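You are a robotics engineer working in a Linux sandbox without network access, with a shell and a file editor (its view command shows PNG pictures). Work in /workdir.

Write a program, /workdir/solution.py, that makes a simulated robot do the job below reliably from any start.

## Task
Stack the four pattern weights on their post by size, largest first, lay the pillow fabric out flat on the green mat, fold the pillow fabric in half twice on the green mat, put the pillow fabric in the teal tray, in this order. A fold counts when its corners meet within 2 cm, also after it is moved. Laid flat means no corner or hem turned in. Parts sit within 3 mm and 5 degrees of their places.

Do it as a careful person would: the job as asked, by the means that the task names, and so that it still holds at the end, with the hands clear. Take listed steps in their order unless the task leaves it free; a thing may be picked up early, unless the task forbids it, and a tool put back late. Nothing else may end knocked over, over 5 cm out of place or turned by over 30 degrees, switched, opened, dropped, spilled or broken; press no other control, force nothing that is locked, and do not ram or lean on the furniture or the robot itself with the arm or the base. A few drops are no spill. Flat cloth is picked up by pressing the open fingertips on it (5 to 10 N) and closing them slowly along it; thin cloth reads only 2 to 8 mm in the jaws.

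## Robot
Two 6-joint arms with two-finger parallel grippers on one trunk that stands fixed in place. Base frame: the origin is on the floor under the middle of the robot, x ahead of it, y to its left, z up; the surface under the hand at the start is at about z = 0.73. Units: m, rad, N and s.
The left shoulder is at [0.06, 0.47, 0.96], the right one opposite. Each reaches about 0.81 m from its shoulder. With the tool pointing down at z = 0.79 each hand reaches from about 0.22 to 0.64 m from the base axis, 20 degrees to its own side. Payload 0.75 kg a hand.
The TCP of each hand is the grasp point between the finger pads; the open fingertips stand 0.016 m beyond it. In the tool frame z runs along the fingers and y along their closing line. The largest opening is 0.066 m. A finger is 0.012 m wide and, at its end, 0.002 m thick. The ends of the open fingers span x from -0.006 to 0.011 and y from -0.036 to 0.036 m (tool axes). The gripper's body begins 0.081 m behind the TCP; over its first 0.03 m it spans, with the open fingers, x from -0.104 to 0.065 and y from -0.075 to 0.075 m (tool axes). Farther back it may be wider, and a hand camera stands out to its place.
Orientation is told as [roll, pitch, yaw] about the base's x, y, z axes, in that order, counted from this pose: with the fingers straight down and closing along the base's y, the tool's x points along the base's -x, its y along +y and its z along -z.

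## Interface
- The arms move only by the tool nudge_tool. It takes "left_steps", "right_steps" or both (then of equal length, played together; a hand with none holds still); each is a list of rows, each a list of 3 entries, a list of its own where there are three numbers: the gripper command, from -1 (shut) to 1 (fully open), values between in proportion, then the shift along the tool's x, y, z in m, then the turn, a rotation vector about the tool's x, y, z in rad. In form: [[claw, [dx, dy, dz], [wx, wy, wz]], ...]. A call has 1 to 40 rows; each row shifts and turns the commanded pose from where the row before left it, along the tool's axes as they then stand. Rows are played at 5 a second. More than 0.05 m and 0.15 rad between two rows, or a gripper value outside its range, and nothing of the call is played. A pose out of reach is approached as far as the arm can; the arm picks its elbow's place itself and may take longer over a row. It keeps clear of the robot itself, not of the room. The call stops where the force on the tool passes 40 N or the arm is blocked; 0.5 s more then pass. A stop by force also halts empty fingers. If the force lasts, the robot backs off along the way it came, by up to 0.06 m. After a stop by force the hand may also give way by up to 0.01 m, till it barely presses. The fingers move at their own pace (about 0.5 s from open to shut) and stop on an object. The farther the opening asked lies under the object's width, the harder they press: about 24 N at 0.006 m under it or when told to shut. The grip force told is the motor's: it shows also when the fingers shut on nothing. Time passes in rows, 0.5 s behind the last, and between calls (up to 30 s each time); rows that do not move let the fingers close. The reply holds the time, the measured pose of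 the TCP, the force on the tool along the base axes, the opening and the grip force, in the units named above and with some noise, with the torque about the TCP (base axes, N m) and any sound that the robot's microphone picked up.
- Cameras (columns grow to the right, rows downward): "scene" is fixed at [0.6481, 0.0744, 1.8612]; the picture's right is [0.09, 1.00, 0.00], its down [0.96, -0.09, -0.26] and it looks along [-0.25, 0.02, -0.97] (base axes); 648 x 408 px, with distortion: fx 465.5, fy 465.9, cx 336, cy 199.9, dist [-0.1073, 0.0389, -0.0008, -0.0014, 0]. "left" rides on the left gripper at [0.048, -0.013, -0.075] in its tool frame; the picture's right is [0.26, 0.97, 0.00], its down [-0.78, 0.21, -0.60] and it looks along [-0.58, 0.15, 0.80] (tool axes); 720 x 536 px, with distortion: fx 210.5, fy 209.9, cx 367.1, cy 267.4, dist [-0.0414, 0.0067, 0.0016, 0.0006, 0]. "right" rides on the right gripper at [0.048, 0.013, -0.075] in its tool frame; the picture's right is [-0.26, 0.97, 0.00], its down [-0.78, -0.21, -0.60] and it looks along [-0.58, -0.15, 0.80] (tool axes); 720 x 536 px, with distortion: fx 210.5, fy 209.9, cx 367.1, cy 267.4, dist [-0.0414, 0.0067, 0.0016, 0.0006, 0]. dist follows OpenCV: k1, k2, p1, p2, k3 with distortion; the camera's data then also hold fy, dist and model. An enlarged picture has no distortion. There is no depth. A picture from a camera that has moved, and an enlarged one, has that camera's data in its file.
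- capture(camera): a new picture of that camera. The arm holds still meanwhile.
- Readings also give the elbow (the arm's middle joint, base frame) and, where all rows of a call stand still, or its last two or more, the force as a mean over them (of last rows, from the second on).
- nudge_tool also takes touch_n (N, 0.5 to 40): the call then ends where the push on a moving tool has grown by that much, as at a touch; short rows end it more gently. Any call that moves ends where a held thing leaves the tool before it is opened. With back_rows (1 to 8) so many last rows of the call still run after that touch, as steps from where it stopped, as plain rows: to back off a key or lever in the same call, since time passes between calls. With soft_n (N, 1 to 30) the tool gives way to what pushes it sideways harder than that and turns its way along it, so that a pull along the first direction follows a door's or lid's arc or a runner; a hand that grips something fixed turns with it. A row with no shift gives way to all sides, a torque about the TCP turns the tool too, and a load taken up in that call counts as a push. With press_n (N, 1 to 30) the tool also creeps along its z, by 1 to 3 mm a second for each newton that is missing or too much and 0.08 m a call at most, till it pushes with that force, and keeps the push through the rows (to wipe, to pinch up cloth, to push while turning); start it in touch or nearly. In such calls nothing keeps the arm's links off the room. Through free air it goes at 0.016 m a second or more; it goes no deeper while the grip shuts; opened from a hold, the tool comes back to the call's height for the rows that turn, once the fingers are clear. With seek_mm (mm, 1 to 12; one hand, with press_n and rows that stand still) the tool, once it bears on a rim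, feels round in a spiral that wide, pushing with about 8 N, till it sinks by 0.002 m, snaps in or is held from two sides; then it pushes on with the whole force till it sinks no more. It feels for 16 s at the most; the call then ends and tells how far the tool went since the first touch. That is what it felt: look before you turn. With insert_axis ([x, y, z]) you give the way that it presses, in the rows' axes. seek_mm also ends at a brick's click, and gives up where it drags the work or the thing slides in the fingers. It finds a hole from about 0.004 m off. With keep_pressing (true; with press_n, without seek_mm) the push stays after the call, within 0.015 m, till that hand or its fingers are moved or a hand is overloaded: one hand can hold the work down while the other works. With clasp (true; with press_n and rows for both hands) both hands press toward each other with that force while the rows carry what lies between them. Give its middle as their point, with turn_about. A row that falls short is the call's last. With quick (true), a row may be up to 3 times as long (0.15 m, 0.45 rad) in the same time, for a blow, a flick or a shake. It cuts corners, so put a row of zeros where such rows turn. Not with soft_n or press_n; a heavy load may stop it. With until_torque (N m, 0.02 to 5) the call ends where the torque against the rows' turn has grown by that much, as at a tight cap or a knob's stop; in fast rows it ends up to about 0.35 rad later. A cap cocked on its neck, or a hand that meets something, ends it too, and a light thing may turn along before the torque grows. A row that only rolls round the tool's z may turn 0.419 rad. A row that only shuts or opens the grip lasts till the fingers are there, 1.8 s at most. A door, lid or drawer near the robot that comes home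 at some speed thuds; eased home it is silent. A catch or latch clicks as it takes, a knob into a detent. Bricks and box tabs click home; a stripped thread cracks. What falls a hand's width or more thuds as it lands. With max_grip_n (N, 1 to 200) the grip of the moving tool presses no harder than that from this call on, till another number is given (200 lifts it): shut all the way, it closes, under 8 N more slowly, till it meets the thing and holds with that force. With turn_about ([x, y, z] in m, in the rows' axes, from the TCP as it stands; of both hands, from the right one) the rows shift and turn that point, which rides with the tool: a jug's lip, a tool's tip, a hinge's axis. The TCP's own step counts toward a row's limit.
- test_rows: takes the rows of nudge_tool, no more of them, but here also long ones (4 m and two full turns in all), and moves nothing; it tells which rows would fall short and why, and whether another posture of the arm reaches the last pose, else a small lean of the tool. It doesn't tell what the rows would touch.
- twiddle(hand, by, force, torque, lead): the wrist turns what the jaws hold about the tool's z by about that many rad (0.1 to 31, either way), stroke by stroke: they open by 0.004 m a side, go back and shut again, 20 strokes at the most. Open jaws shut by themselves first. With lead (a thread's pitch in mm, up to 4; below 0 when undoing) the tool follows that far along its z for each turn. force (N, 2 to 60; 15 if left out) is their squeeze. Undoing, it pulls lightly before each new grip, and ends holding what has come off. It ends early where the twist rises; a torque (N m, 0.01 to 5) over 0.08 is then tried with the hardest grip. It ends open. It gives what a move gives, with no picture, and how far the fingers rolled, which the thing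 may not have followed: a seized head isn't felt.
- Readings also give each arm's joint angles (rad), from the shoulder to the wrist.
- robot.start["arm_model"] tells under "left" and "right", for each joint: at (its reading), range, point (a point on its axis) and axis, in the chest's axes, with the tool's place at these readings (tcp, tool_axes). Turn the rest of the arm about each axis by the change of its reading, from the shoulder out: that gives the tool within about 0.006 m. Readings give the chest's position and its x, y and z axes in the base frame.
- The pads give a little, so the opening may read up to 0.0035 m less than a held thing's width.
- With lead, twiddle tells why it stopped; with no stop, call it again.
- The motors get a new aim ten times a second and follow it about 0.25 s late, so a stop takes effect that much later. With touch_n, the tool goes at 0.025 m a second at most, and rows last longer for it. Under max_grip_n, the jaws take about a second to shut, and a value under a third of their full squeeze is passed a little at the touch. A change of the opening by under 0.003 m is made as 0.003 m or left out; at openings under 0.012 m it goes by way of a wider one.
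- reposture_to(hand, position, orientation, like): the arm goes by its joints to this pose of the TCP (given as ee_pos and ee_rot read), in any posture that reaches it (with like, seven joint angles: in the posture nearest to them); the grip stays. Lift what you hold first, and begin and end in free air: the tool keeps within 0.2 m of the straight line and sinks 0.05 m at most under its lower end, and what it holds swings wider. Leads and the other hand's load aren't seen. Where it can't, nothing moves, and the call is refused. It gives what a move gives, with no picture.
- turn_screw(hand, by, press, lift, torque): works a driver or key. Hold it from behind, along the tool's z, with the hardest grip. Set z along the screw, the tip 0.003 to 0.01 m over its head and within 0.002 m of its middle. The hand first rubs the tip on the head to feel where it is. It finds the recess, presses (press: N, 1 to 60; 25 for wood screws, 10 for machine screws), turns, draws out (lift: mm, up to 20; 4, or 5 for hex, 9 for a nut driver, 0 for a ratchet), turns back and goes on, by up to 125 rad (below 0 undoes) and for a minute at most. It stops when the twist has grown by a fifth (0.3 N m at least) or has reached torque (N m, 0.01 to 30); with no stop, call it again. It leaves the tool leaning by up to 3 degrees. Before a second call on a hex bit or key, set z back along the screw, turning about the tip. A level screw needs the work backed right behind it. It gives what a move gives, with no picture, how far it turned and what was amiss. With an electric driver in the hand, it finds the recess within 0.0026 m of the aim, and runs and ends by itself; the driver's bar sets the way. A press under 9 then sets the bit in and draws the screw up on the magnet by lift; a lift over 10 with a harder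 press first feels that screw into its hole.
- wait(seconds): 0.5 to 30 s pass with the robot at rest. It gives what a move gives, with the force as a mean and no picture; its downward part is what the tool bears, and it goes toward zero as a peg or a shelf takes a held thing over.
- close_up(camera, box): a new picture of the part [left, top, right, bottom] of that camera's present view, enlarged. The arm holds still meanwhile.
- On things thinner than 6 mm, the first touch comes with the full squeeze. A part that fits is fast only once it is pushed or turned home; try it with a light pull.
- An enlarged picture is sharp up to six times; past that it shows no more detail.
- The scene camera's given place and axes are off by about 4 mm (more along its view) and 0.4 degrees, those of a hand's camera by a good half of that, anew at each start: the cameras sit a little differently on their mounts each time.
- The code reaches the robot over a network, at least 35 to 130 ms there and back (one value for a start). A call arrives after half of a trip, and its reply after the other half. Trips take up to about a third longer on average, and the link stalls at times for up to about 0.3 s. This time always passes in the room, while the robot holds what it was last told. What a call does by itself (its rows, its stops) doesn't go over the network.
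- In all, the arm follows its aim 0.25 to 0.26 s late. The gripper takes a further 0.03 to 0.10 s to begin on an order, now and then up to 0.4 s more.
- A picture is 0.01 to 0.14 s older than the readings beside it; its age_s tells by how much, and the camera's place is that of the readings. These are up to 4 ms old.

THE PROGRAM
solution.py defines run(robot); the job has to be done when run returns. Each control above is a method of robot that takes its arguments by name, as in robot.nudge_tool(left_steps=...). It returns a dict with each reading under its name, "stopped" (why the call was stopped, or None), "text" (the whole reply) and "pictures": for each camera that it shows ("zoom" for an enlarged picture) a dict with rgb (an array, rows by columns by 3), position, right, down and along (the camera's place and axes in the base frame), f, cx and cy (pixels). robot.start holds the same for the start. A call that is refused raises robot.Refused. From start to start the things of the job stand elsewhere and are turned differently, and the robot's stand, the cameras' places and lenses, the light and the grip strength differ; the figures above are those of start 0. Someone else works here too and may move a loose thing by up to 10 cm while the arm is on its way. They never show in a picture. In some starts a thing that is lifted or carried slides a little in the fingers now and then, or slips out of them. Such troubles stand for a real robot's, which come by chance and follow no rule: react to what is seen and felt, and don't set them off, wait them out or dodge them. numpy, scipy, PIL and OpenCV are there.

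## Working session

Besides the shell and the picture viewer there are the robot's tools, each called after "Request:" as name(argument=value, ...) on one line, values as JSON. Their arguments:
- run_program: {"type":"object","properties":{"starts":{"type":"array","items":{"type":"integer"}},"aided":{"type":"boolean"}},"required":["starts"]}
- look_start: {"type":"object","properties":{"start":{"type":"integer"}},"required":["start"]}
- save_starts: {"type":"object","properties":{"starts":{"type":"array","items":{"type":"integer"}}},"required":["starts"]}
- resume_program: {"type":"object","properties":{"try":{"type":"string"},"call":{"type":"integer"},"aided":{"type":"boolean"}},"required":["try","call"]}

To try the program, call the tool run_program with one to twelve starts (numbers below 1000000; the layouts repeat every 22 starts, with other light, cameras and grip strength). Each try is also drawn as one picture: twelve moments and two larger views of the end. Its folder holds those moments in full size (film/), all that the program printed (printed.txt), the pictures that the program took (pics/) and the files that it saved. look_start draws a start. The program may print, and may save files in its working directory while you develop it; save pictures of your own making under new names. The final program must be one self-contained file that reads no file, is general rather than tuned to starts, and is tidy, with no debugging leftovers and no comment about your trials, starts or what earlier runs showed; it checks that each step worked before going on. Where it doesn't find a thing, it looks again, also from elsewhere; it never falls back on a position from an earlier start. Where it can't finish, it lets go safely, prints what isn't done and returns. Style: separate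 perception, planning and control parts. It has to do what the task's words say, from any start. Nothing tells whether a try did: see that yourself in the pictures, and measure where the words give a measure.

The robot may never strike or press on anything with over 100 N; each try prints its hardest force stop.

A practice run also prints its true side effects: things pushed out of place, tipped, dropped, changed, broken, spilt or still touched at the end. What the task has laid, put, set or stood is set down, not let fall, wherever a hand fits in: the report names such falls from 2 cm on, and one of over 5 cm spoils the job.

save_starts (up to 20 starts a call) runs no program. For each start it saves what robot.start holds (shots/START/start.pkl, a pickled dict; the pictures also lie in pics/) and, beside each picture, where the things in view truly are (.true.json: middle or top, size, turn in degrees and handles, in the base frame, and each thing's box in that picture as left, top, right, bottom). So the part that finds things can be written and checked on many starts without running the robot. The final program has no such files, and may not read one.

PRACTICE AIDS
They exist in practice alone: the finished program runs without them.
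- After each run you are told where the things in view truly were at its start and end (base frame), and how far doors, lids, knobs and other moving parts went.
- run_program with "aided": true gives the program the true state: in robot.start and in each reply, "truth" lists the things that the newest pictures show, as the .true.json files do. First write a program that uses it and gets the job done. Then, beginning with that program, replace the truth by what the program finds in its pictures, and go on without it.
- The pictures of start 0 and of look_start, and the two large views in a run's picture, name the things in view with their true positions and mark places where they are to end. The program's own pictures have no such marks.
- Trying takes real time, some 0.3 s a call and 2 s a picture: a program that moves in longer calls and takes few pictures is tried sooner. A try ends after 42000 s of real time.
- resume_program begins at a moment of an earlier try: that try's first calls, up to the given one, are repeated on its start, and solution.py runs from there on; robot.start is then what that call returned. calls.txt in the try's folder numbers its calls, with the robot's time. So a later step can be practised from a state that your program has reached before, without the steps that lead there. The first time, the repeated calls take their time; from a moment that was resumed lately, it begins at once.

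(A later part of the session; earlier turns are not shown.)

```bash
cd /workdir && cat src/20_fabric_view.py src/40_fabric_plan.py
```

```text
def tint(rgb):
    """How far colours lie from green toward magenta: about 0 for grey, and the same in light and shade."""
    light = np.log(cv2.GaussianBlur(np.float32(rgb), (0, 0), 1.0) + 12)
    return light @ np.float32([1, -2, 1])


def orange_coloured(rgb):
    hue, saturation, _ = hue_saturation_value(rgb)
    return (hue > 5) & (hue < 28) & (saturation > 0.4) & (tint(rgb) > 0.13)


def print_of(rgb):
    """The print's figure: high on its lavender leaves, low on its orange ground."""
    light = np.log(np.float32(rgb) + 12)
    return cv2.GaussianBlur(light[..., 2] - light[..., 0], (0, 0), 1.5)


def fabric_patches(top):
    """The parts of a map that show the orange and lavender print, largest first."""
    _, saturation, value = hue_saturation_value(top.rgb)
    tints, orange = tint(top.rgb), orange_coloured(top.rgb)
    if top.area(orange) < 2e-4:
        return []
    bright = value > 0.4 * np.median(value[orange])
    printed = (tints > np.median(tints[orange]) - 0.27) & (bright | (saturation > 0.35))
    printed &= cv2.dilate(np.uint8(orange & bright), top.disc(0.036)) > 0
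    return top.patches(top.opened(top.closed(printed, 0.003), 0.003), 4e-4)


Tip = namedtuple("Tip", "place inward angle")


def hem_corners(right, left, way):
    """The corners at the ends of a far (1) or a near (-1) hem, by the hand on their side."""
    across = unit(left - right)
    return {hand: Tip(place, unit(way * leftward(across) - SIDE[hand] * across), np.pi / 2)
            for hand, place in (("right", right), ("left", left))}


class Silhouette:
    """The fabric's outline on the table."""

    SPACING = 0.002
    HEMS = {-1: (0, 3), 1: (1, 2)}  # the near and the far one, as lines from a right corner to a left one
    DIAGONALS = ((0, 2), (1, 3))
    OPEN_CORNER = 0.026  # the most bluntness that an open corner shows

    def __init__(self, top, patch):
        self.top = top
        self.area = top.area(patch)
        self.middle = top.places[patch].mean(0)
        rim = ndimage.gaussian_filter1d(top.outline(patch), 1.5, axis=0, mode="wrap")
        run = np.r_[0, np.cumsum(length(np.diff(rim, axis=0)))]
        self.rim = np.stack([np.interp(np.arange(0, run[-1], self.SPACING), run, part) for part in rim.T], -1)
        self.box = Rectangle.around(self.rim)

    def depth(self, place):
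        """How far a place lies inside the outline; negative outside."""
        return cv2.pointPolygonTest(np.float32(self.rim), (float(place[0]), float(place[1])), True)

    def stretch(self, place, distance):
        """The rim from a place on for some way: anticlockwise, or back if the distance is negative."""
        steps = np.arange(int(abs(distance) / self.SPACING) + 1) * int(np.sign(distance))
        return self.rim[(np.argmin(length(self.rim - place)) + steps) % len(self.rim)]

    def tip_at(self, place):
        ahead, behind = (unit(self.stretch(place, way)[-1] - place) for way in (0.045, -0.045))
        angle = (bearing(behind) - bearing(ahead)) % (2 * np.pi)
        return Tip(place, heading(bearing(ahead) + angle / 2), angle)

    def tip_toward(self, direction):
        return self.tip_at(self.rim[np.argmax(self.rim @ direction)])

    def tips(self):
        """The outline's pointed places, anticlockwise."""
        angles = np.array([self.tip_at(place).angle for place in self.rim])
        sharpest = angles == ndimage.minimum_filter1d(angles, 31, mode="wrap")
        return [self.tip_at(place) for place in self.rim[sharpest & (angles < 2.3)]]

    def corners(self):
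        """The four outermost tips: near right, far right, far left, near left."""
        return [self.tip_toward(self.box.axes @ np.sign(self.box.local(corner))) for corner in self.box.corners]

    def nearest(self, place):
        return self.rim[np.argmin(length(self.rim - place[:2]))]

    def rim_toward(self, direction):
        """Where a line from the middle leaves the outline."""
        return self.rim[np.argmax(unit(self.rim - self.middle) @ direction)]

    def hem(self, way):
        """The corners of the far (1) or the near (-1) hem, by the hand on their side."""
        return hem_corners(*(self.corners()[index].place for index in self.HEMS[way]), way)

    def bluntness(self, corner):
        """How broad a corner's very end is: a corner that is turned in or under ends in a straight edge."""
        end = self.rim[length(self.rim - corner.place) < 0.05] - corner.place
        ways = heading(bearing(self.box.axes @ np.sign(self.box.local(corner.place))) + np.linspace(-0.2, 0.2, 5))
        return max(np.ptp(end[end @ way > (end @ way).max() - 0.003] @ leftward(way)) for way in ways)

    def corner_print(self, index):
        """The print in a corner by the millimetre, from 4 mm inside its hems on; rows run along the long one."""
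        hems = [self.stretch(self.corners()[index].place, way * (-1) ** index)[12:] for way in (-0.07, 0.07)]
        axes = np.array([unit(hem[-1] - hem[0]) for hem in hems])
        normals = leftward(axes.T).T
        meeting = np.linalg.lstsq(normals, np.sum(normals * np.mean(hems, axis=1), axis=1), rcond=None)[0]
        return print_of(self.top.sample(meeting + 0.001 * np.moveaxis(np.mgrid[4:50, 4:50], 0, -1) @ axes))

    def open_corners(self):
        """Which corners lie open. The print is mirrored, so an open corner shows the same figure as another."""
        prints = [self.corner_print(index) for index in range(4)]
        likeness = [max(cv2.matchTemplate(other, own[3:-3, 3:-3], cv2.TM_CCOEFF_NORMED).max()
                        for other in prints if other is not own) for own in prints]
        return (np.array(likeness) > 0.55) & [self.bluntness(corner) < self.OPEN_CORNER for corner in self.corners()]

    def upper_corner(self, figure, index):
        """Where the uppermost layer ends near a corner of the folded fabric, by a corner's figure in the print;
        None if that figure is not there."""
        signs, cells = -np.sign(self.box.local(self.box.corners[index])), np.moveaxis(np.mgrid[-12:95, -12:95], 0, -1)
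        matches = []
        for yaw in self.box.yaw + np.linspace(-0.3, 0.3, 11):
            places = Rectangle(self.corners()[index].place, None, yaw).place(0.001 * signs * cells[..., ::-1])
            scores = cv2.matchTemplate(print_of(self.top.sample(places))[4:, 4:], figure, cv2.TM_CCOEFF_NORMED)
            matches.append((scores.max(), places[np.unravel_index(np.argmax(scores), scores.shape)]))
        score, place = max(matches, key=lambda match: match[0])
        log('NOTE ncc', round(float(score), 2), top_error(place))  #dev
        return place if score > 0.6 else None

    def shortfall(self, line):
        """By how much two corners lie nearer to each other than on the flat fabric."""
        flat, corners = Rectangle(self.middle, FABRIC_SIZE, 0.0).corners, self.corners()
        return length(flat[line[0]] - flat[line[1]]) - length(corners[line[0]].place - corners[line[1]].place)

    def disorder(self, way):
        """Zero for a far (1) or near (-1) hem that lies at full length with open corners, and more the worse it lies."""
        line = self.HEMS[way]
        return 0.03 * np.sum(~self.open_corners()[list(line)]) + max(self.shortfall(line) - 0.02, 0)

    def deepest_dent(self):
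        """How far the rim falls back behind the straight lines from corner to corner."""
        places = np.array([corner.place for corner in self.corners()])
        return max(-self.depth(place) for place in np.linspace(places, np.roll(places, 1, axis=0), 30).reshape(-1, 2))

    def is_spread(self):
        return self.area > 0.09 and min(map(self.shortfall, self.HEMS.values())) < 0.075

    def is_flat(self):
        return (self.area > 0.972 * FABRIC_SIZE.prod() and self.open_corners().all() and self.deepest_dent() < 0.017
                and max(self.shortfall((index - 1, index)) for index in range(4)) < 0.02)


def tip_near(view, tip):
    """A tip of the fabric as a closer picture shows it; None if it is gone."""
    top = TopView(view, tip.place, 0.13, 0.001, 0.002)
    patches = fabric_patches(top)
    if not patches:
        return None
    seen = Silhouette(top, patches[0])
    near = seen.rim[length(seen.rim - tip.place) < 0.022]
    return tip._replace(place=near[np.argmin(near @ tip.inward)]) if len(near) else None


def fabric_extent(view):
    """A rectangle around the fabric, wherever it is on the table; None if it is not to be seen."""
    top = TopView(view, (0.5, 0.0), 0.75, 0.002, 0.02)
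    patches = [patch for patch in fabric_patches(top) if top.area(patch) > 0.004]
    return Rectangle.around(top.outline(patches[0])) if patches else None


# The lowest point of hanging fabric, and the bearing along which the fabric lies flat just above it.
HangingTip = namedtuple("HangingTip", "point plane")


def hanging_tip(views, region, heights):
    """The lowest tip of fabric that hangs over a region, between two heights, as all the pictures
    allow it; None if none hangs there."""
    step = 0.003
    local = np.array(list(product(*(np.arange(-half, half + step / 2, step) for half in region.size / 2))))
    points = np.array([above(region.place(local), height) for height in np.arange(*heights, step)])
    masks = [cv2.erode(cv2.dilate(255 * np.uint8(orange_coloured(view.rgb)), np.ones((13, 13))), np.ones((9, 9)))
             for view in views]
    filled = np.all([view.sample(points, mask) > 127 for view, mask in zip(views, masks)], axis=0)
    levels = np.nonzero(filled.any(1))[0]
    levels = max(np.split(levels, 1 + np.nonzero(np.diff(levels) * step > 0.025)[0]), key=len)
    if len(levels) * step < 0.015:
        return None
    lowest, body = points[levels[0]][filled[levels[0]]][0], points[filled]
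    end = body[(length(body - lowest) < 0.05) & (body[:, 2] < lowest[2] + 0.023), :2]
    middle = body[length(body - lowest) < 0.025, :2].mean(0)
    sights = np.array([bearing(middle - view.pose.point[:2]) for view in views])
    widths = np.ptp(end @ leftward(heading(sights).T), axis=0)
    planes = np.linspace(0, np.pi, 36, endpoint=False)
    misfit = length(0.004 + 0.044 * np.abs(np.sin(planes[:, None] - sights)) - widths)
    return HangingTip(np.r_[middle, lowest[2]], planes[np.argmin(misfit)])


# How far inside the rim the fingertips are set down, how wide they open, and the angle from a tip's
# middle line to the pleat that they raise.
Bite = namedtuple("Bite", "margin opening slant")
HEAP_BITE = Bite(0.008, 0.05, 0.0)
# Where a hand has a corner, along and across the corner's middle line, and how it is turned from that line.
Grip = namedtuple("Grip", "offset skew")
HANGING_GRIP = Grip(np.array([0.022, 0.0]), 0.0)


def hem_bite(hand, way):
    """The bite that gathers the end of a hem which both hands will hold, and will lay down going ahead (1) or back (-1)."""
    return Bite(0.01, PLEAT_WIDTH, -way * SIDE[hand] * np.pi / 4)


def plan_pinch(arm, table, place, facing, opening, twist):
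    """The pose that sets both fingertips on the fabric about a place, and what it costs."""
    pose, cost = hand_pose(arm, above(place, table.floor_at(place)), facing, table.obstacles, opening, twist,
                           level=True, inside=table.vessels.get(table.vessel_at(place)))
    return raised(pose, 0.001 + 0.004 * abs(pose.axes[2, 0])), cost


def plan_bite(arm, table, tip, bite, swing=0.0):
    """The pose in which to pinch a tip that will then be turned by some angle, and what it costs."""
    edges = heading(bearing(tip.inward) + np.array([-np.pi / 4, np.pi / 4]))
    outward = bearing(arm.outward(tip.place))
    facing = heading(outward + min((wrapped(bearing(tip.inward) + bite.slant + half - outward) for half in (0, np.pi)),
                                   key=lambda twist: max(1.3 * abs(twist), abs(twist + swing))))
    for freedom in (1.5, 0.2):
        place = tip.place + (bite.margin + bite.opening / 2 * np.abs(edges @ leftward(facing))) @ edges
        pose, cost = plan_pinch(arm, table, place, facing, bite.opening, freedom)
        facing = facing_of(pose)
    return pose, cost


def grip_on(corner, pose):
    return Grip(np.array([corner.inward, leftward(corner.inward)]) @ (pose.point[:2] - corner.place),
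                bearing(facing_of(pose)) - bearing(corner.inward))


def plan_release(arm, table, grip, corner):
    """The pose in which a hand has a held corner in a given place."""
    place = corner.place + grip.offset @ [corner.inward, leftward(corner.inward)]
    return plan_pinch(arm, table, place, heading(bearing(corner.inward) + grip.skew), PLEAT_WIDTH, 0.8)[0]


def plan_scoop(arm, table, hem, inward, bite):
    """The pose with one fingertip on the mat before a hem and one on the fabric, and what it costs."""
    opening = bite + SCOOP_RUN_UP
    facing = leftward(inward) * np.copysign(1, leftward(inward) @ arm.outward(hem))
    pose, cost = plan_pinch(arm, table, hem + (bite - opening / 2) * inward, facing, opening, twist=0.0)
    axes = turn(-SCOOP_TILT * np.r_[leftward(inward), 0]) @ pose.axes
    return Pose(pose.point + SCOOP_TILT * opening / 2 * UP, axes), cost


def plan_heap_grip(arms, table, seen, tried):
    """The hand and the place on its rim by which to lift a heap of fabric, away from places tried in vain.

    In a vessel the fingers have most room at the middle of a side."""
    tips, vessel = seen.corners() + seen.tips(), table.vessels.get(table.vessel_at(seen.middle))
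    if vessel:
        floor = vessel.outline.grown(-0.012)
        tips = [Tip(floor.place(side * floor.size / 2 + aside * leftward(side)), -floor.axes @ side, np.pi + 3 * abs(aside))
                for side, aside in product(heading(np.arange(4) * np.pi / 2), (-0.02, 0.0, 0.02))]

    def cost(option):
        hand, tip = option
        return (0.03 * plan_bite(arms[hand], table, tip, HEAP_BITE)[1] + 0.5 * abs(tip.angle - np.pi / 2)
                + 2 * abs(table.mat.local(tip.place)[1]) + 0.2 * sum(length(tip.place - place) < 0.015 for place in tried))

    return min(product(HANDS, tips), key=cost)


def plan_spot(table):
    """Where the flat fabric is to lie: on the mat, near the robot, and clear of what stands around."""
    mat, obstacles = table.mat, table.obstacles
    edge = np.linspace(-0.5, 0.5, 12)
    rim = np.array([part for t in edge for part in ((t, -0.5), (t, 0.5), (0.5, t))]) * FABRIC_SIZE

    def cost(spot):
        free = clearance(obstacles, above(spot.place(rim))).min()
        elbow_room = clearance([thing for thing in obstacles if thing.height > 0.02], above(spot.corners))
        return (30 * max(0.015 - free, 0) + 30 * max(0.015 - mat.depth(spot.corners).min(), 0)
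                + 30 * np.sum(np.maximum(0.09 - elbow_room, 0) ** 2) + abs(spot.middle[0] - 0.46) + 3 * spot.yaw ** 2
                + 0.5 * abs(mat.local(spot.middle)[1]))

    return min((Rectangle(mat.place((x, y)), FABRIC_SIZE, mat.yaw + yaw) for x, y, yaw in product(
        np.arange(-0.04, 0.041, 0.01), np.arange(-0.05, 0.051, 0.005), np.arange(-0.2, 0.21, 0.04))), key=cost)


def next_corner(arm, table, seen, held, loosed):
    """The corner that shares a long hem with a held one, once the fabric has been trailed away from the robot
    by that corner and by another point; None if it is hidden. It trails on that point's side."""
    tips = [tip for tip in seen.tips() if tip.angle < 2.1 and tip.place[0] < seen.rim[:, 0].min() + 0.08
            and length(tip.place - held[:2]) > length(tip.place - loosed[:2]) - 0.02
            and plan_bite(arm, table, tip, HEAP_BITE)[1] < 10]
    return min(tips, key=lambda tip: abs(length(above(tip.place) - held) - HEM_SPAN - 0.03), default=None)


def plan_stretch(seen, line):
    """The strokes, by hand, that draw the fabric taut between a right and a left corner."""
    right, left = (seen.corners()[index] for index in line)
    pull = unit(left.place - right.place) * np.clip(seen.shortfall(line) / 2 + 0.004, 0.005, 0.04)
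    return {hand: (corner.place + 0.035 * corner.inward, SIDE[hand] * pull) for hand, corner in zip(HANDS, (left, right))}


def plan_stroke(arm, table, place, shift):
    """The pose in which shut fingertips begin a stroke, and what it costs."""
    floor, inside = table.floor_at(place), table.vessels.get(table.vessel_at(place))
    pose, cost = max((hand_pose(arm, above(end, floor), None, table.obstacles, STROKING_JAWS, 1.5, inside=inside)
                      for end in (place, place + shift)), key=lambda option: option[1])
    return Pose(above(place, floor + 0.002), pose.axes), cost


def held_across(spot, ahead, span, height):
    """Both hands' points when they hold an edge across a spot, some way ahead of its middle."""
    return {hand: above(spot.place((ahead, SIDE[hand] * span / 2)), height) for hand in HANDS}


def landing(drop, height):
    """For fabric that hangs down by a drop: how far short of its place and how high the held edge
    goes on the way down, so that the rest trails out behind it."""
    return [(drop + 0.05, drop + 0.04), (drop + 0.05, drop + 0.015), (0.78 * drop, 0.78 * drop),
            (0.03, 0.02 + height), (0.0, height)]


def plan_carry(arms, table, facings, stations):
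    """Each holding hand's poses through stations, which tell the fingertips' points by hand.

    Two hands that hold the fabric up lean away from each other, so that they keep clear of it."""
    paths = {hand: [] for hand in stations[0]}
    for station in stations:
        middle = np.mean(list(station.values()), axis=0)
        for hand, point in station.items():
            lean = unit((middle - point)[:2]) * max(point[2] - TABLE_Z, 1.2 - 7 * length((middle - point)[:2]))
            outward = bearing(arms[hand].outward(point))
            facing = heading(outward + np.clip(wrapped(bearing(facings[hand]) - outward), -2.4, 2.4))
            paths[hand].append(hand_pose(arms[hand], point, facing, table.obstacles, 0.03, 0.3, lean=lean,
                                         inside=table.vessels.get(table.vessel_at(point)))[0])
    return paths
```

```bash
cd /workdir && cat src/55_hands.py src/80_fold.py e23.py
```

```text
def travel(rig, poses, opening=None, rest=0):
    """Go over everything on the table to above the given poses."""
    paths = {}
    for hand, pose in poses.items():
        paths[hand] = [end if end.point[2] > TABLE_Z + TRAVEL_HEIGHT else Pose(above(end.point, TRAVEL_HEIGHT), end.axes)
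                       for end in (rig.goal(hand), pose)]
    return rig.move(paths, speed=0.23, jaws=None if opening is None else dict.fromkeys(poses, opening), rest=rest)


def carry(rig, table, facings, stations, speed=0.2, rest=0):
    """Lead the hands that hold the fabric through stations."""
    if not rig.move(plan_carry(rig.arms, table, facings, stations), speed, rest=rest):
        raise Mishap("a hand was stopped on its way")


def press_down(rig, poses, push=PINCH_PUSH):
    """Set the fingertips of one or both hands down with a light push."""
    if max(rig.goal(hand).point[2] - pose.point[2] for hand, pose in poses.items()) > 0.025:
        rig.move({hand: raised(pose, 0.012) for hand, pose in poses.items()})
    poses = {hand: Pose(pose.point + rig.miss(hand) - push / 5000 * UP, pose.axes) for hand, pose in poses.items()}
    for _ in range(4):
        arrived = rig.move(poses, speed=0.06)
        where(rig, *poses)  #dev
        poses = {hand: raised(pose, (rig.push(hand) - push) / 3000) for hand, pose in poses.items()
                 if not 0.65 * push < rig.push(hand) < 1.7 * push}
        if not (arrived and poses):
            return


def sweep(rig, ends, opening):
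    """Draw fingertips that bear on the fabric along the table to their ends, and take them off."""
    for _ in range(2):
        rig.move({hand: shifted(rig.goal(hand), end - rig.tip(hand).point[:2]) for hand, end in ends.items()},
                 speed=0.04, jaws=dict.fromkeys(ends, opening))
        where(rig, *ends)  #dev
    [rig.hand_view(h) for h in ends if KEEP.get('peek')]  #dev
    rig.move({hand: Pose(rig.tip(hand).point + 0.06 * UP, rig.goal(hand).axes) for hand in ends}, speed=0.15)


def gather(rig, hand, pose):
    """Take hold of the folds that stand up in a heap, without crushing them."""
    rig.move({hand: raised(pose, 0.007)}, speed=0.12)
    where(rig, hand)  #dev
    rig.set_jaws({hand: FABRIC_GRIP}, rows=4)
    rig.move({hand: raised(pose, 0.035)}, speed=0.1)
    log('PINCHED', hand, rig.opening(hand)); rig.hand_view(hand)  #dev


def pinch(rig, hand, pose):
    """Gather a pleat of the uppermost layer between the fingertips; tells where they were set down."""
    press_down(rig, {hand: pose})
    grip = rig.tip(hand)
    rig.set_jaws({hand: FABRIC_GRIP})
    rig.move({hand: raised(pose, 0.035)}, speed=0.1)
    log('PINCHED', hand, rig.opening(hand)); rig.hand_view(hand)  #dev
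    return grip


def scoop(rig, table, hand, hem, inward, bite):
    """Take all layers at a hem: the inner finger stays on them while the outer one slides up along the mat.

    Tells the pose of the grip."""
    pose, cost = plan_scoop(rig.arms[hand], table, hem, inward, bite)
    if cost > 20:
        raise Mishap("a hem is out of reach")
    opening = bite + SCOOP_RUN_UP
    travel(rig, {hand: pose}, opening)
    press_down(rig, {hand: pose})
    shut = Pose(rig.goal(hand).point + np.r_[inward, -SCOOP_TILT] * opening / 2, pose.axes)
    rig.move({hand: shut}, speed=opening / 3.2, jaws={hand: FABRIC_GRIP})
    grip = Pose(rig.tip(hand).point, pose.axes)
    where(rig, hand); log('scoop cost', cost)  #dev
    rig.move({hand: raised(shut, 0.025)})
    log('PINCHED', hand, rig.opening(hand)); rig.hand_view(hand)  #dev
    return grip


def let_go(rig, hands, opening):
    """Open the jaws and draw the fingers straight up."""
    rig.set_jaws(dict.fromkeys(hands, opening))
    rig.move({hand: raised(rig.goal(hand), 0.07) for hand in hands})


def unpinch(rig, table, grips, corners):
    """Set the held corners of a hem down in their places.

    The hands come down toward each other, so that the loose ends trail out behind them and are not
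    turned under. The opening fingers then draw the pleats out flat."""
    across = unit(corners["left"].place - corners["right"].place)
    ends = {hand: plan_release(rig.arms[hand], table, grips[hand], corners[hand]) for hand in HANDS}
    rig.move({hand: raised(shifted(end, -0.008 * SIDE[hand] * across), 0.02) for hand, end in ends.items()}, speed=0.12)
    pleats = {hand: end for hand, end in ends.items() if grips[hand] is not HANGING_GRIP}
    press_down(rig, {hand: shifted(end, -0.034 * SIDE[hand] * across) for hand, end in pleats.items()})
    sweep(rig, {hand: end.point[:2] for hand, end in pleats.items()}, PLEAT_WIDTH)
    for hand in set(ends) - set(pleats):
        rig.move({hand: raised(ends[hand], 0.004)}, speed=0.1)
        let_go(rig, [hand], FULL_OPENING)


def brush_off(rig, hands, stroke, opening=0.03):
    """Let go of a scooped hem and brush its pleat out flat."""
    rig.set_jaws(dict.fromkeys(hands, opening))
    ends = {hand: Pose(rig.goal(hand).point + np.r_[stroke, 0], rig.goal(hand).axes) for hand in hands}
    rig.move({hand: [end, raised(end, 0.07)] for hand, end in ends.items()}, speed=0.1)


def stroke(rig, table, strokes, push=PINCH_PUSH):
    """Shift the fabric under the fingertips of one or both hands; a stroke tells a place and a shift."""
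    plans = {hand: plan_stroke(rig.arms[hand], table, *path) for hand, path in strokes.items()}
    poses = {hand: pose for hand, (pose, _) in plans.items()}
    if max(cost for _, cost in plans.values()) < 10 and travel(rig, poses, STROKING_JAWS):
        press_down(rig, poses, push)
        sweep(rig, {hand: rig.tip(hand).point[:2] + shift for hand, (_, shift) in strokes.items()}, STROKING_JAWS)


def fold_lengthwise(rig, table, seen):
    """Hang the fabric by its near hem, lay the far hem down where the near one was, and lower the held hem on it."""
    spot = plan_spot(table)
    grips = take_hem(rig, table, spot, seen, -1)
    for _ in range(3):
        lower = trail_out(rig, table, spot, grips, -1, [(way, HEM_SPAN, height) for way, height in (
            (-0.16, 0.345), (-0.16, 0.315), (-0.045, 0.235), (0.06, 0.16), (0.09, 0.12))])
        log('NOTE dis', round(1000 * lower.disorder(-1)), *map(which_corner, lower.hem(-1).values()))  #dev
        if not lower.disorder(-1):
            break
    else:
        raise Mishap("the lower hem does not lie open")
    right, left = (corner.place for corner in lower.hem(-1).values())
    hem = Rectangle((right + left) / 2, None, bearing(leftward(right - left)))
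    mark()  #dev
    hold_out(rig, table, hem, grips, -1, [(0.095, HEM_SPAN, 0.09), (0.03, HEM_SPAN, 0.04)])
    moved()  #dev
    unpinch(rig, table, grips, lower.hem(-1))


def fold_across(rig, table, seen, hand, inset=0.055):
    """Lay the strip's end on one hand's side on the other end."""
    bite = 0.036
    reach = FABRIC_SIZE[1] / 2 - bite
    corners = seen.hem(-1)
    way = unit(corners[OTHER[hand]].place - corners[hand].place)
    ahead = SIDE[hand] * leftward(way)
    grip = scoop(rig, table, hand, seen.nearest(corners[hand].place + inset * ahead), way, bite)
    facings, (beyond, inset) = {hand: facing_of(grip)}, np.array([way, ahead]) @ (grip.point[:2] - corners[hand].place)
    crease = grip.point[:2] - way * np.clip(0.173 - SIDE[hand] * grip.point[1], -0.1, 0.03)
    carry(rig, table, facings, [{hand: above(crease, reach + extra)} for extra in (0.055, 0.015)], 0.15, rest=1)
    lower = look_at_fabric(rig, table)
    corner = lower.tip_toward(way - ahead).place
    swing = wrapped(bearing(corner - lower.nearest(corner - 0.14 * way)) - bearing(corners[OTHER[hand]].place - seen.nearest(corners[OTHER[hand]].place - 0.14 * way)))
    log('NOTE', hand, f'beyond {beyond:.3f} inset {inset:.3f} swing {swing:.2f}'); mark(); rig.hand_view(hand); cg('up')  #dev
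    if length(corner - crease - FABRIC_SIZE[1] / 2 * way + inset * ahead) > 0.08:
        raise Mishap("the strip has not followed the hand")
    way, facing = heading(np.array([bearing(way), bearing(facings[hand])]) + np.clip(swing, -0.2, 0.2))
    end = corner + (inset - 0.003) * SIDE[hand] * leftward(way) - (beyond - 0.005) * way
    axes = reaching(rig.arms[hand], above(end + 0.03 * way, 0.03), facing).axes
    rig.move({hand: [Pose(above(end - short * way, height), axes)
                     for short, height in ((0.47 * reach, 0.62 * reach), (0.015, 0.034), (0.0, 0.017))]}, 0.12)
    where(rig, hand); rig.hand_view(hand); moved()  #dev
    brush_off(rig, [hand], 0.03 * way)


def put_in_tray(rig, table, seen, side, inset=0.055):
    """Carry the packet by its open edge, the left (1) or the right (-1) one, so that no layer hangs loose,
    and lay it in the tray."""
    bite = 0.038
    ahead, across = seen.box.axes.T
    corner = seen.tip_toward(side * across - ahead).place
    grip = scoop(rig, table, "left", seen.nearest(corner + inset * ahead), -side * across, bite)
    tray = table.vessels["teal tray"].outline
    way = side * tray.axes[:, 1]
    end = tray.place(((grip.point[:2] - seen.middle) @ ahead, side * 0.075))
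    drop = FABRIC_SIZE[1] / 2 - bite
    carry(rig, table, {"left": facing_of(grip)}, [{"left": above(grip.point[:2] - 0.06 * side * across, drop + 0.09)}], 0.15)
    rig.hand_view('left'); cg('hang')  #dev
    facings = {"left": heading(bearing(facing_of(grip)) + tray.yaw - seen.box.yaw)}
    carry(rig, table, facings, [{"left": above(end - (drop + 0.005) * way, drop + 0.09)}], 0.15, rest=3)
    carry(rig, table, facings, [{"left": above(end - short * way, height)} for short, height in (
        (drop + 0.005, drop + 0.015), (0.75 * drop, 0.82 * drop), (0.02, 0.042), (0.0, 0.02))], 0.1)
    rig.hand_view('left'); cg('down'); where(rig, 'left')  #dev
    brush_off(rig, ["left"], 0.015 * way)


def main(robot):
    rig=Rig(robot); table=Table(calibrate(rig)); tried=[]; KEEP['limit']=300; KEEP['peek']=1
    while Spy.t<300:
        try:
            seen=spread_out(rig,table,tried); log('NOTE FLAT',round(Spy.t))
            fold_lengthwise(rig,table,seen); park(rig); seen=look_at_fabric(rig,table); moved(); cg('F1'); peek(rig,seen); hand='left'
            fold_across(rig,table,seen,hand); park(rig); survey(rig,table); seen=look_at_fabric(rig,table); moved(); cg('F2'); peek(rig,seen)
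            put_in_tray(rig,table,seen,-SIDE[hand]); park(rig); look_at_fabric(rig,table); cg('END'); break
        except Mishap as e:
            log('NOTE MISHAP',e); set_down(rig,table)
        except StepFailed as e: log('NOTE FAILED',e); break
def peek(rig,seen):
    C=seen.hem(-1)
    for h,c in C.items():
        if length(TC()-c.place).min()<0.05: rig.scene_view(above(Rectangle(c.place,np.full(2,0.2),0.).corners))
```

```bash
cd /workdir && cat src/75_fabric.py
```

```text
def look_at_fabric(rig, table):
    """The fabric's silhouette, from an enlarged picture of wherever it lies."""
    for _ in range(3):
        extent = fabric_extent(rig.scene_view())
        if extent is not None:
            top = TopView(rig.scene_view(above(extent.grown(0.05).corners)), extent.middle,
                          length(extent.size) / 2 + 0.05, 0.001, table.floor_at(extent.middle) + 0.003)
            for patch in fabric_patches(top):
                fab(); log('   seen', round(top.area(patch), 4), Silhouette(top, patch).box)  #dev
                return Silhouette(top, patch)
    raise Mishap("the fabric is not to be seen")


def take_tip(rig, table, hand, tip, bite, later):
    """Pinch a tip of the fabric after a close look at it; its middle line is to run in another direction later.

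    Tells the grip."""
    arm, swing = rig.arms[hand], wrapped(bearing(later) - bearing(tip.inward))
    pose, cost = plan_bite(arm, table, tip, bite, swing)
    if cost > 10:
        raise Mishap("a tip of the fabric is out of reach")
    if not travel(rig, {hand: pose}, bite.opening):
        raise Mishap("a hand was stopped on its way")
    if table.vessel_at(tip.place) == "basket":
        return gather(rig, hand, pose)
    tip = tip_near(rig.hand_view(hand), tip) or tip
    closer, cost = plan_bite(arm, table, tip, bite, swing)
    log('closer', (1000 * (closer.point - pose.point)).round(), round(cost, 2))  #dev
    return grip_on(tip, pinch(rig, hand, closer if cost < 10 else pose))


def span_of(rig):
    return float(length(rig.goal("left").point - rig.goal("right").point))


def hang_from(rig, hand, place):
    """Lift the fabric clear of everything by one hand, and bring it over a place."""
    arm, start = rig.arms[hand], rig.goal(hand)
    rig.move({hand: [reaching(arm, np.maximum(start.point, above(start.point, 0.15)), facing_of(start)),
                     reaching(arm, above(arm.within(start.point, 0.58), 0.56)),
                     reaching(arm, above(arm.within(place, 0.7), 0.55))]}, speed=0.24, rest=2)


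def trail(rig, hand, stations):
    """Trail the fabric from the other hand's side across the mat; stations tell the way gone and the height."""
    hang_from(rig, hand, np.array([0.42, -0.15 * SIDE[hand]]))
    first = rig.goal(hand).point[:2]
    rig.move({hand: [reaching(rig.arms[hand], above(first + (0.0, SIDE[hand] * way), height)) for way, height in stations]})


def set_down(rig, table):
    """Lay whatever fabric the hands hold on the mat, and let go of it."""
    hands = [hand for hand in HANDS if rig.jaws[hand] <= FABRIC_GRIP]
    if len(hands) == 2:
        stations = [held_across(table.mat, -0.05, np.clip(span_of(rig), 0.22, 0.34), height) for height in (0.2, 0.02)]
        rig.move(plan_carry(rig.arms, table, {hand: facing_of(rig.goal(hand)) for hand in HANDS}, stations))
    elif hands:
        park(rig, [OTHER[hands[0]]])
        trail(rig, hands[0], [(0.0, 0.42), (0.3, 0.1), (0.32, 0.02)])
    if hands:
        let_go(rig, hands, 0.05)


def hold_out(rig, table, spot, grips, way, stations):
    """Carry the held edge of the fabric through stations, as it is to be laid down going ahead (1) or back (-1)."""
    ahead, across = spot.axes.T
    facings = {hand: heading(bearing(-way * ahead - SIDE[hand] * across) + grips[hand].skew) for hand in HANDS}
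    carry(rig, table, facings, [held_across(spot, *station) for station in stations], 0.15, rest=2)
    fab()  #dev


def sight_hanging_tip(rig, hand, twist):
    """Turn the hanging fabric, bring its lowest tip to the height of a level hand, and find it; None if it is gone."""
    arm, holder = rig.arms[hand], rig.arms[OTHER[hand]]
    top = rig.goal(OTHER[hand]).point
    region = Rectangle(top[:2], np.full(2, 0.22), bearing(arm.outward(top)))
    rig.move({hand: side_pose(arm, above(top, 0.28), 0.2)}, jaws={hand: FULL_OPENING})
    tip = hanging_tip([rig.hand_view(hand)], region._replace(size=region.size * [0, 1]), (0.01, 0.42))
    if tip is None:
        return None
    rise = min(TABLE_Z + 0.15 - tip.point[2], TABLE_Z + 0.63 - top[2])
    height = tip.point[2] + rise - TABLE_Z
    facing = heading(bearing(holder.outward(top)) + twist)
    rig.move({OTHER[hand]: reaching(holder, top + rise * UP, facing)}, rest=2)
    views = []
    for aside in (-0.13, 0.22, 0.03):
        rig.move({hand: side_pose(arm, above(top, height + 0.05), 0.15, SIDE[hand] * aside)}, rest=1)
        views.append(rig.hand_view(hand, np.concatenate([above(region.grown(-0.03).corners, height + way)
                                                         for way in (-0.05, 0.04)])))
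    return hanging_tip(views, region, (max(height - 0.06, 0.08), height + 0.05))


def take_hanging_corner(rig, hand):
    """Take the lowest corner of the fabric that hangs from the other hand, once it is turned edgeways
    to the jaws. Tells the way from grip to grip."""
    arm, holder, twist = rig.arms[hand], OTHER[hand], 0.0
    clear = side_pose(arm, above(rig.goal(holder).point, 0.28), 0.2)
    rig.swing(hand, clear)
    for tolerance in (0.55, 0.55, 0.7, 0.9, 1.6, 1.6):
        tip = sight_hanging_tip(rig, hand, twist)
        log('NOTE tip', tip_error(rig, hand, tip and tip.point))  #dev
        if tip is None:
            break
        askew = wrapped(2 * (tip.plane - bearing(arm.outward(tip.point)))) / 2
        log('NOTE', round(np.degrees(askew)))  #dev
        twist = wrapped(2 * (twist - askew)) / 2 if abs(twist - askew) > 2.2 else twist - askew
        if abs(askew) > tolerance:
            continue
        grip = tip.point + HANGING_GRIP.offset[0] * UP
        rig.move({hand: [side_pose(arm, grip, back) for back in (0.09, 0.03)]})
        rig.hand_view(hand)  #dev
        rig.steer(hand, side_pose(arm, grip, -0.016))
        rig.set_jaws({hand: AIR_GRIP}, rows=3)
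        log('PINCHED', hand, rig.opening(hand))  #dev
        if rig.opening(hand) > AIR_GRIP + 0.0003:
            chord, grip = span_of(rig), grip + 0.05 * UP
            aslant = grip + (chord - 0.04) * unit([0, SIDE[holder], 1])
            rig.move({hand: side_pose(arm, grip), holder: reaching(rig.arms[holder], aslant, facing_of(rig.goal(holder)))})
            rig.swing(hand, side_pose(arm, grip + 0.02 * UP, lean=0.4))
            return chord
        rig.set_jaws({hand: FULL_OPENING})
        rig.move({hand: side_pose(arm, grip, 0.12)})
    rig.swing(hand, side_pose(arm, clear.point, lean=0.3))
    raise Mishap("no corner of the fabric hangs free")


def trail_next_corner(rig, table, spot, hand, chord):
    """Trail the fabric away from the robot, and let go with the hand that has no corner.

    Tells the corner for that hand to take, or None."""
    keeper, span = OTHER[hand], np.clip(chord - 0.012, 0.24, 0.44)
    grips = {keeper: HANGING_GRIP, hand: Grip(None, bearing(facing_of(rig.goal(hand))) + SIDE[hand] * np.pi / 2)}
    lane = Rectangle(np.array([0.3, spot.middle[1] / 2]), None, 0.0)
    hold_out(rig, table, lane, grips, 0, [(0.12, span - 0.01, 0.4), (0.0, span, 0.4)])
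    hold_out(rig, table, lane, grips, 0, [(0.0, span, 0.37), (0.31, span, 0.09)])
    loosed = above(rig.goal(hand).point, 0.04)
    carry(rig, table, {hand: facing_of(rig.goal(hand))}, [{hand: loosed}])
    let_go(rig, [hand], 0.04)
    park(rig, [hand])
    return next_corner(rig.arms[hand], table, look_at_fabric(rig, table), rig.goal(keeper).point, loosed)


def unfurl(rig, table, spot, hand):
    """Open out the fabric that a hand holds by any point. The other hand takes the corner that hangs lowest,
    and the first one then takes the next corner. Till that gives them a long hem, they go on by turns."""
    for _ in range(4):
        if Spy.t > KEEP.get('limit', 1e9): raise StepFailed('time')  #dev
        hang_from(rig, hand, np.array([0.44, 0.03 * SIDE[hand]]))
        corner = trail_next_corner(rig, table, spot, hand, take_hanging_corner(rig, OTHER[hand]))
        if corner is None:
            log('NOTE no corner', held_corners(rig))  #dev
            hand = OTHER[hand]
            continue
        log('NOTE', held_corners(rig), which_corner(corner))  #dev
        grip = take_tip(rig, table, hand, corner, hem_bite(hand, -1), np.array([1.0, -SIDE[hand]]))
        seen = lay_out(rig, table, spot, {hand: grip, OTHER[hand]: HANGING_GRIP}, -1, HEM_SPAN + 0.015)
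        if seen.is_spread():
            return
        if seen.depth(rig.goal(hand).point) < -0.09:
            hand = OTHER[hand]
        let_go(rig, [OTHER[hand]], 0.04)
        park(rig, [OTHER[hand]])
    raise Mishap("the fabric shows no long hem")


def trail_out(rig, table, spot, grips, way, stations):
    """Hang the fabric up by the long hem in the hands and lower it through stations; tells its silhouette then."""
    carry(rig, table, {hand: facing_of(rig.goal(hand)) for hand in HANDS},
          [{hand: above(rig.goal(hand).point, 0.14) for hand in HANDS}])
    hold_out(rig, table, spot, grips, way, [(0.0, stations[0][1] - 0.005, 0.38), stations[0]])
    hold_out(rig, table, spot, grips, way, stations[1:])
    return look_at_fabric(rig, table)


def lay_out(rig, table, spot, grips, way, span=HEM_SPAN):
    """Lay the fabric on its spot by the long hem in the hands, going ahead (1) or back (-1), and let go
    if it has spread. Tells its silhouette before that."""
    seen = trail_out(rig, table, spot, grips, way,
                     [(way * (0.14 - short), span, height) for short, height in landing(0.3, 0.024)])
    log('NOTE dis', round(1000 * seen.disorder(-way)), *map(which_corner, seen.hem(-way).values()))  #dev
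    if seen.is_spread():
        unpinch(rig, table, grips, hem_corners(*spot.corners[list(Silhouette.HEMS[way])], way))
    return seen


def take_hem(rig, table, spot, seen, way):
    """Take the far (1) or the near (-1) hem by both its ends; tells the grips."""
    ahead, across = spot.axes.T
    grips = {}
    for hand, corner in seen.hem(way).items():
        grips[hand] = take_tip(rig, table, hand, corner, hem_bite(hand, way), -way * ahead - SIDE[hand] * across)
        if len(grips) == 1:
            rig.move({hand: shifted(rig.goal(hand), -0.03 * SIDE[hand] * across)})
    log('grips', grips)  #dev
    return grips


def spread_out(rig, table, tried):
    """Get the fabric to lie flat on the mat, from whatever state it is in; tells its silhouette."""
    way, stretched = 1, []
    for _ in range(14):
        park(rig)
        survey(rig, table)
        seen, spot = look_at_fabric(rig, table), plan_spot(table)
        on_mat = table.mat.depth(seen.rim).min() > -0.003
        gaps(); log('NOTE', ''.join('xo'[int(o)] for o in seen.open_corners()), round(1000 * seen.deepest_dent()), round(1000 * table.mat.depth(seen.rim).min()))  #dev
        if on_mat and seen.is_flat():
            return seen
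        if Spy.t > KEEP.get('limit', 1e9): raise StepFailed('time')  #dev
        slack = [line for line in (*seen.HEMS.values(), *seen.DIAGONALS) if line not in stretched
                 and seen.shortfall(line) > 0.012 and seen.open_corners()[list(line)].all()]
        if seen.is_spread() and slack:
            stretched.append(max(slack, key=seen.shortfall))
            log('NOTE stretch', *stretched[-1])  #dev
            stroke(rig, table, plan_stretch(seen, stretched[-1]))
            continue
        stretched = []
        if seen.is_spread():
            way = min((-1, 1), key=lambda option: seen.disorder(option) + 0.005 * (option == way))
            log('NOTE relay', way)  #dev
            if not lay_out(rig, table, spot, take_hem(rig, table, spot, seen, way), way).is_spread():
                raise Mishap("a corner has slipped out")
        else:
            hand, tip = plan_heap_grip(rig.arms, table, seen, tried)
            tried.append(tip.place)
            take_tip(rig, table, hand, tip, HEAP_BITE, tip.inward)
            unfurl(rig, table, spot, hand)
    raise Mishap("the fabric does not lie flat")
```

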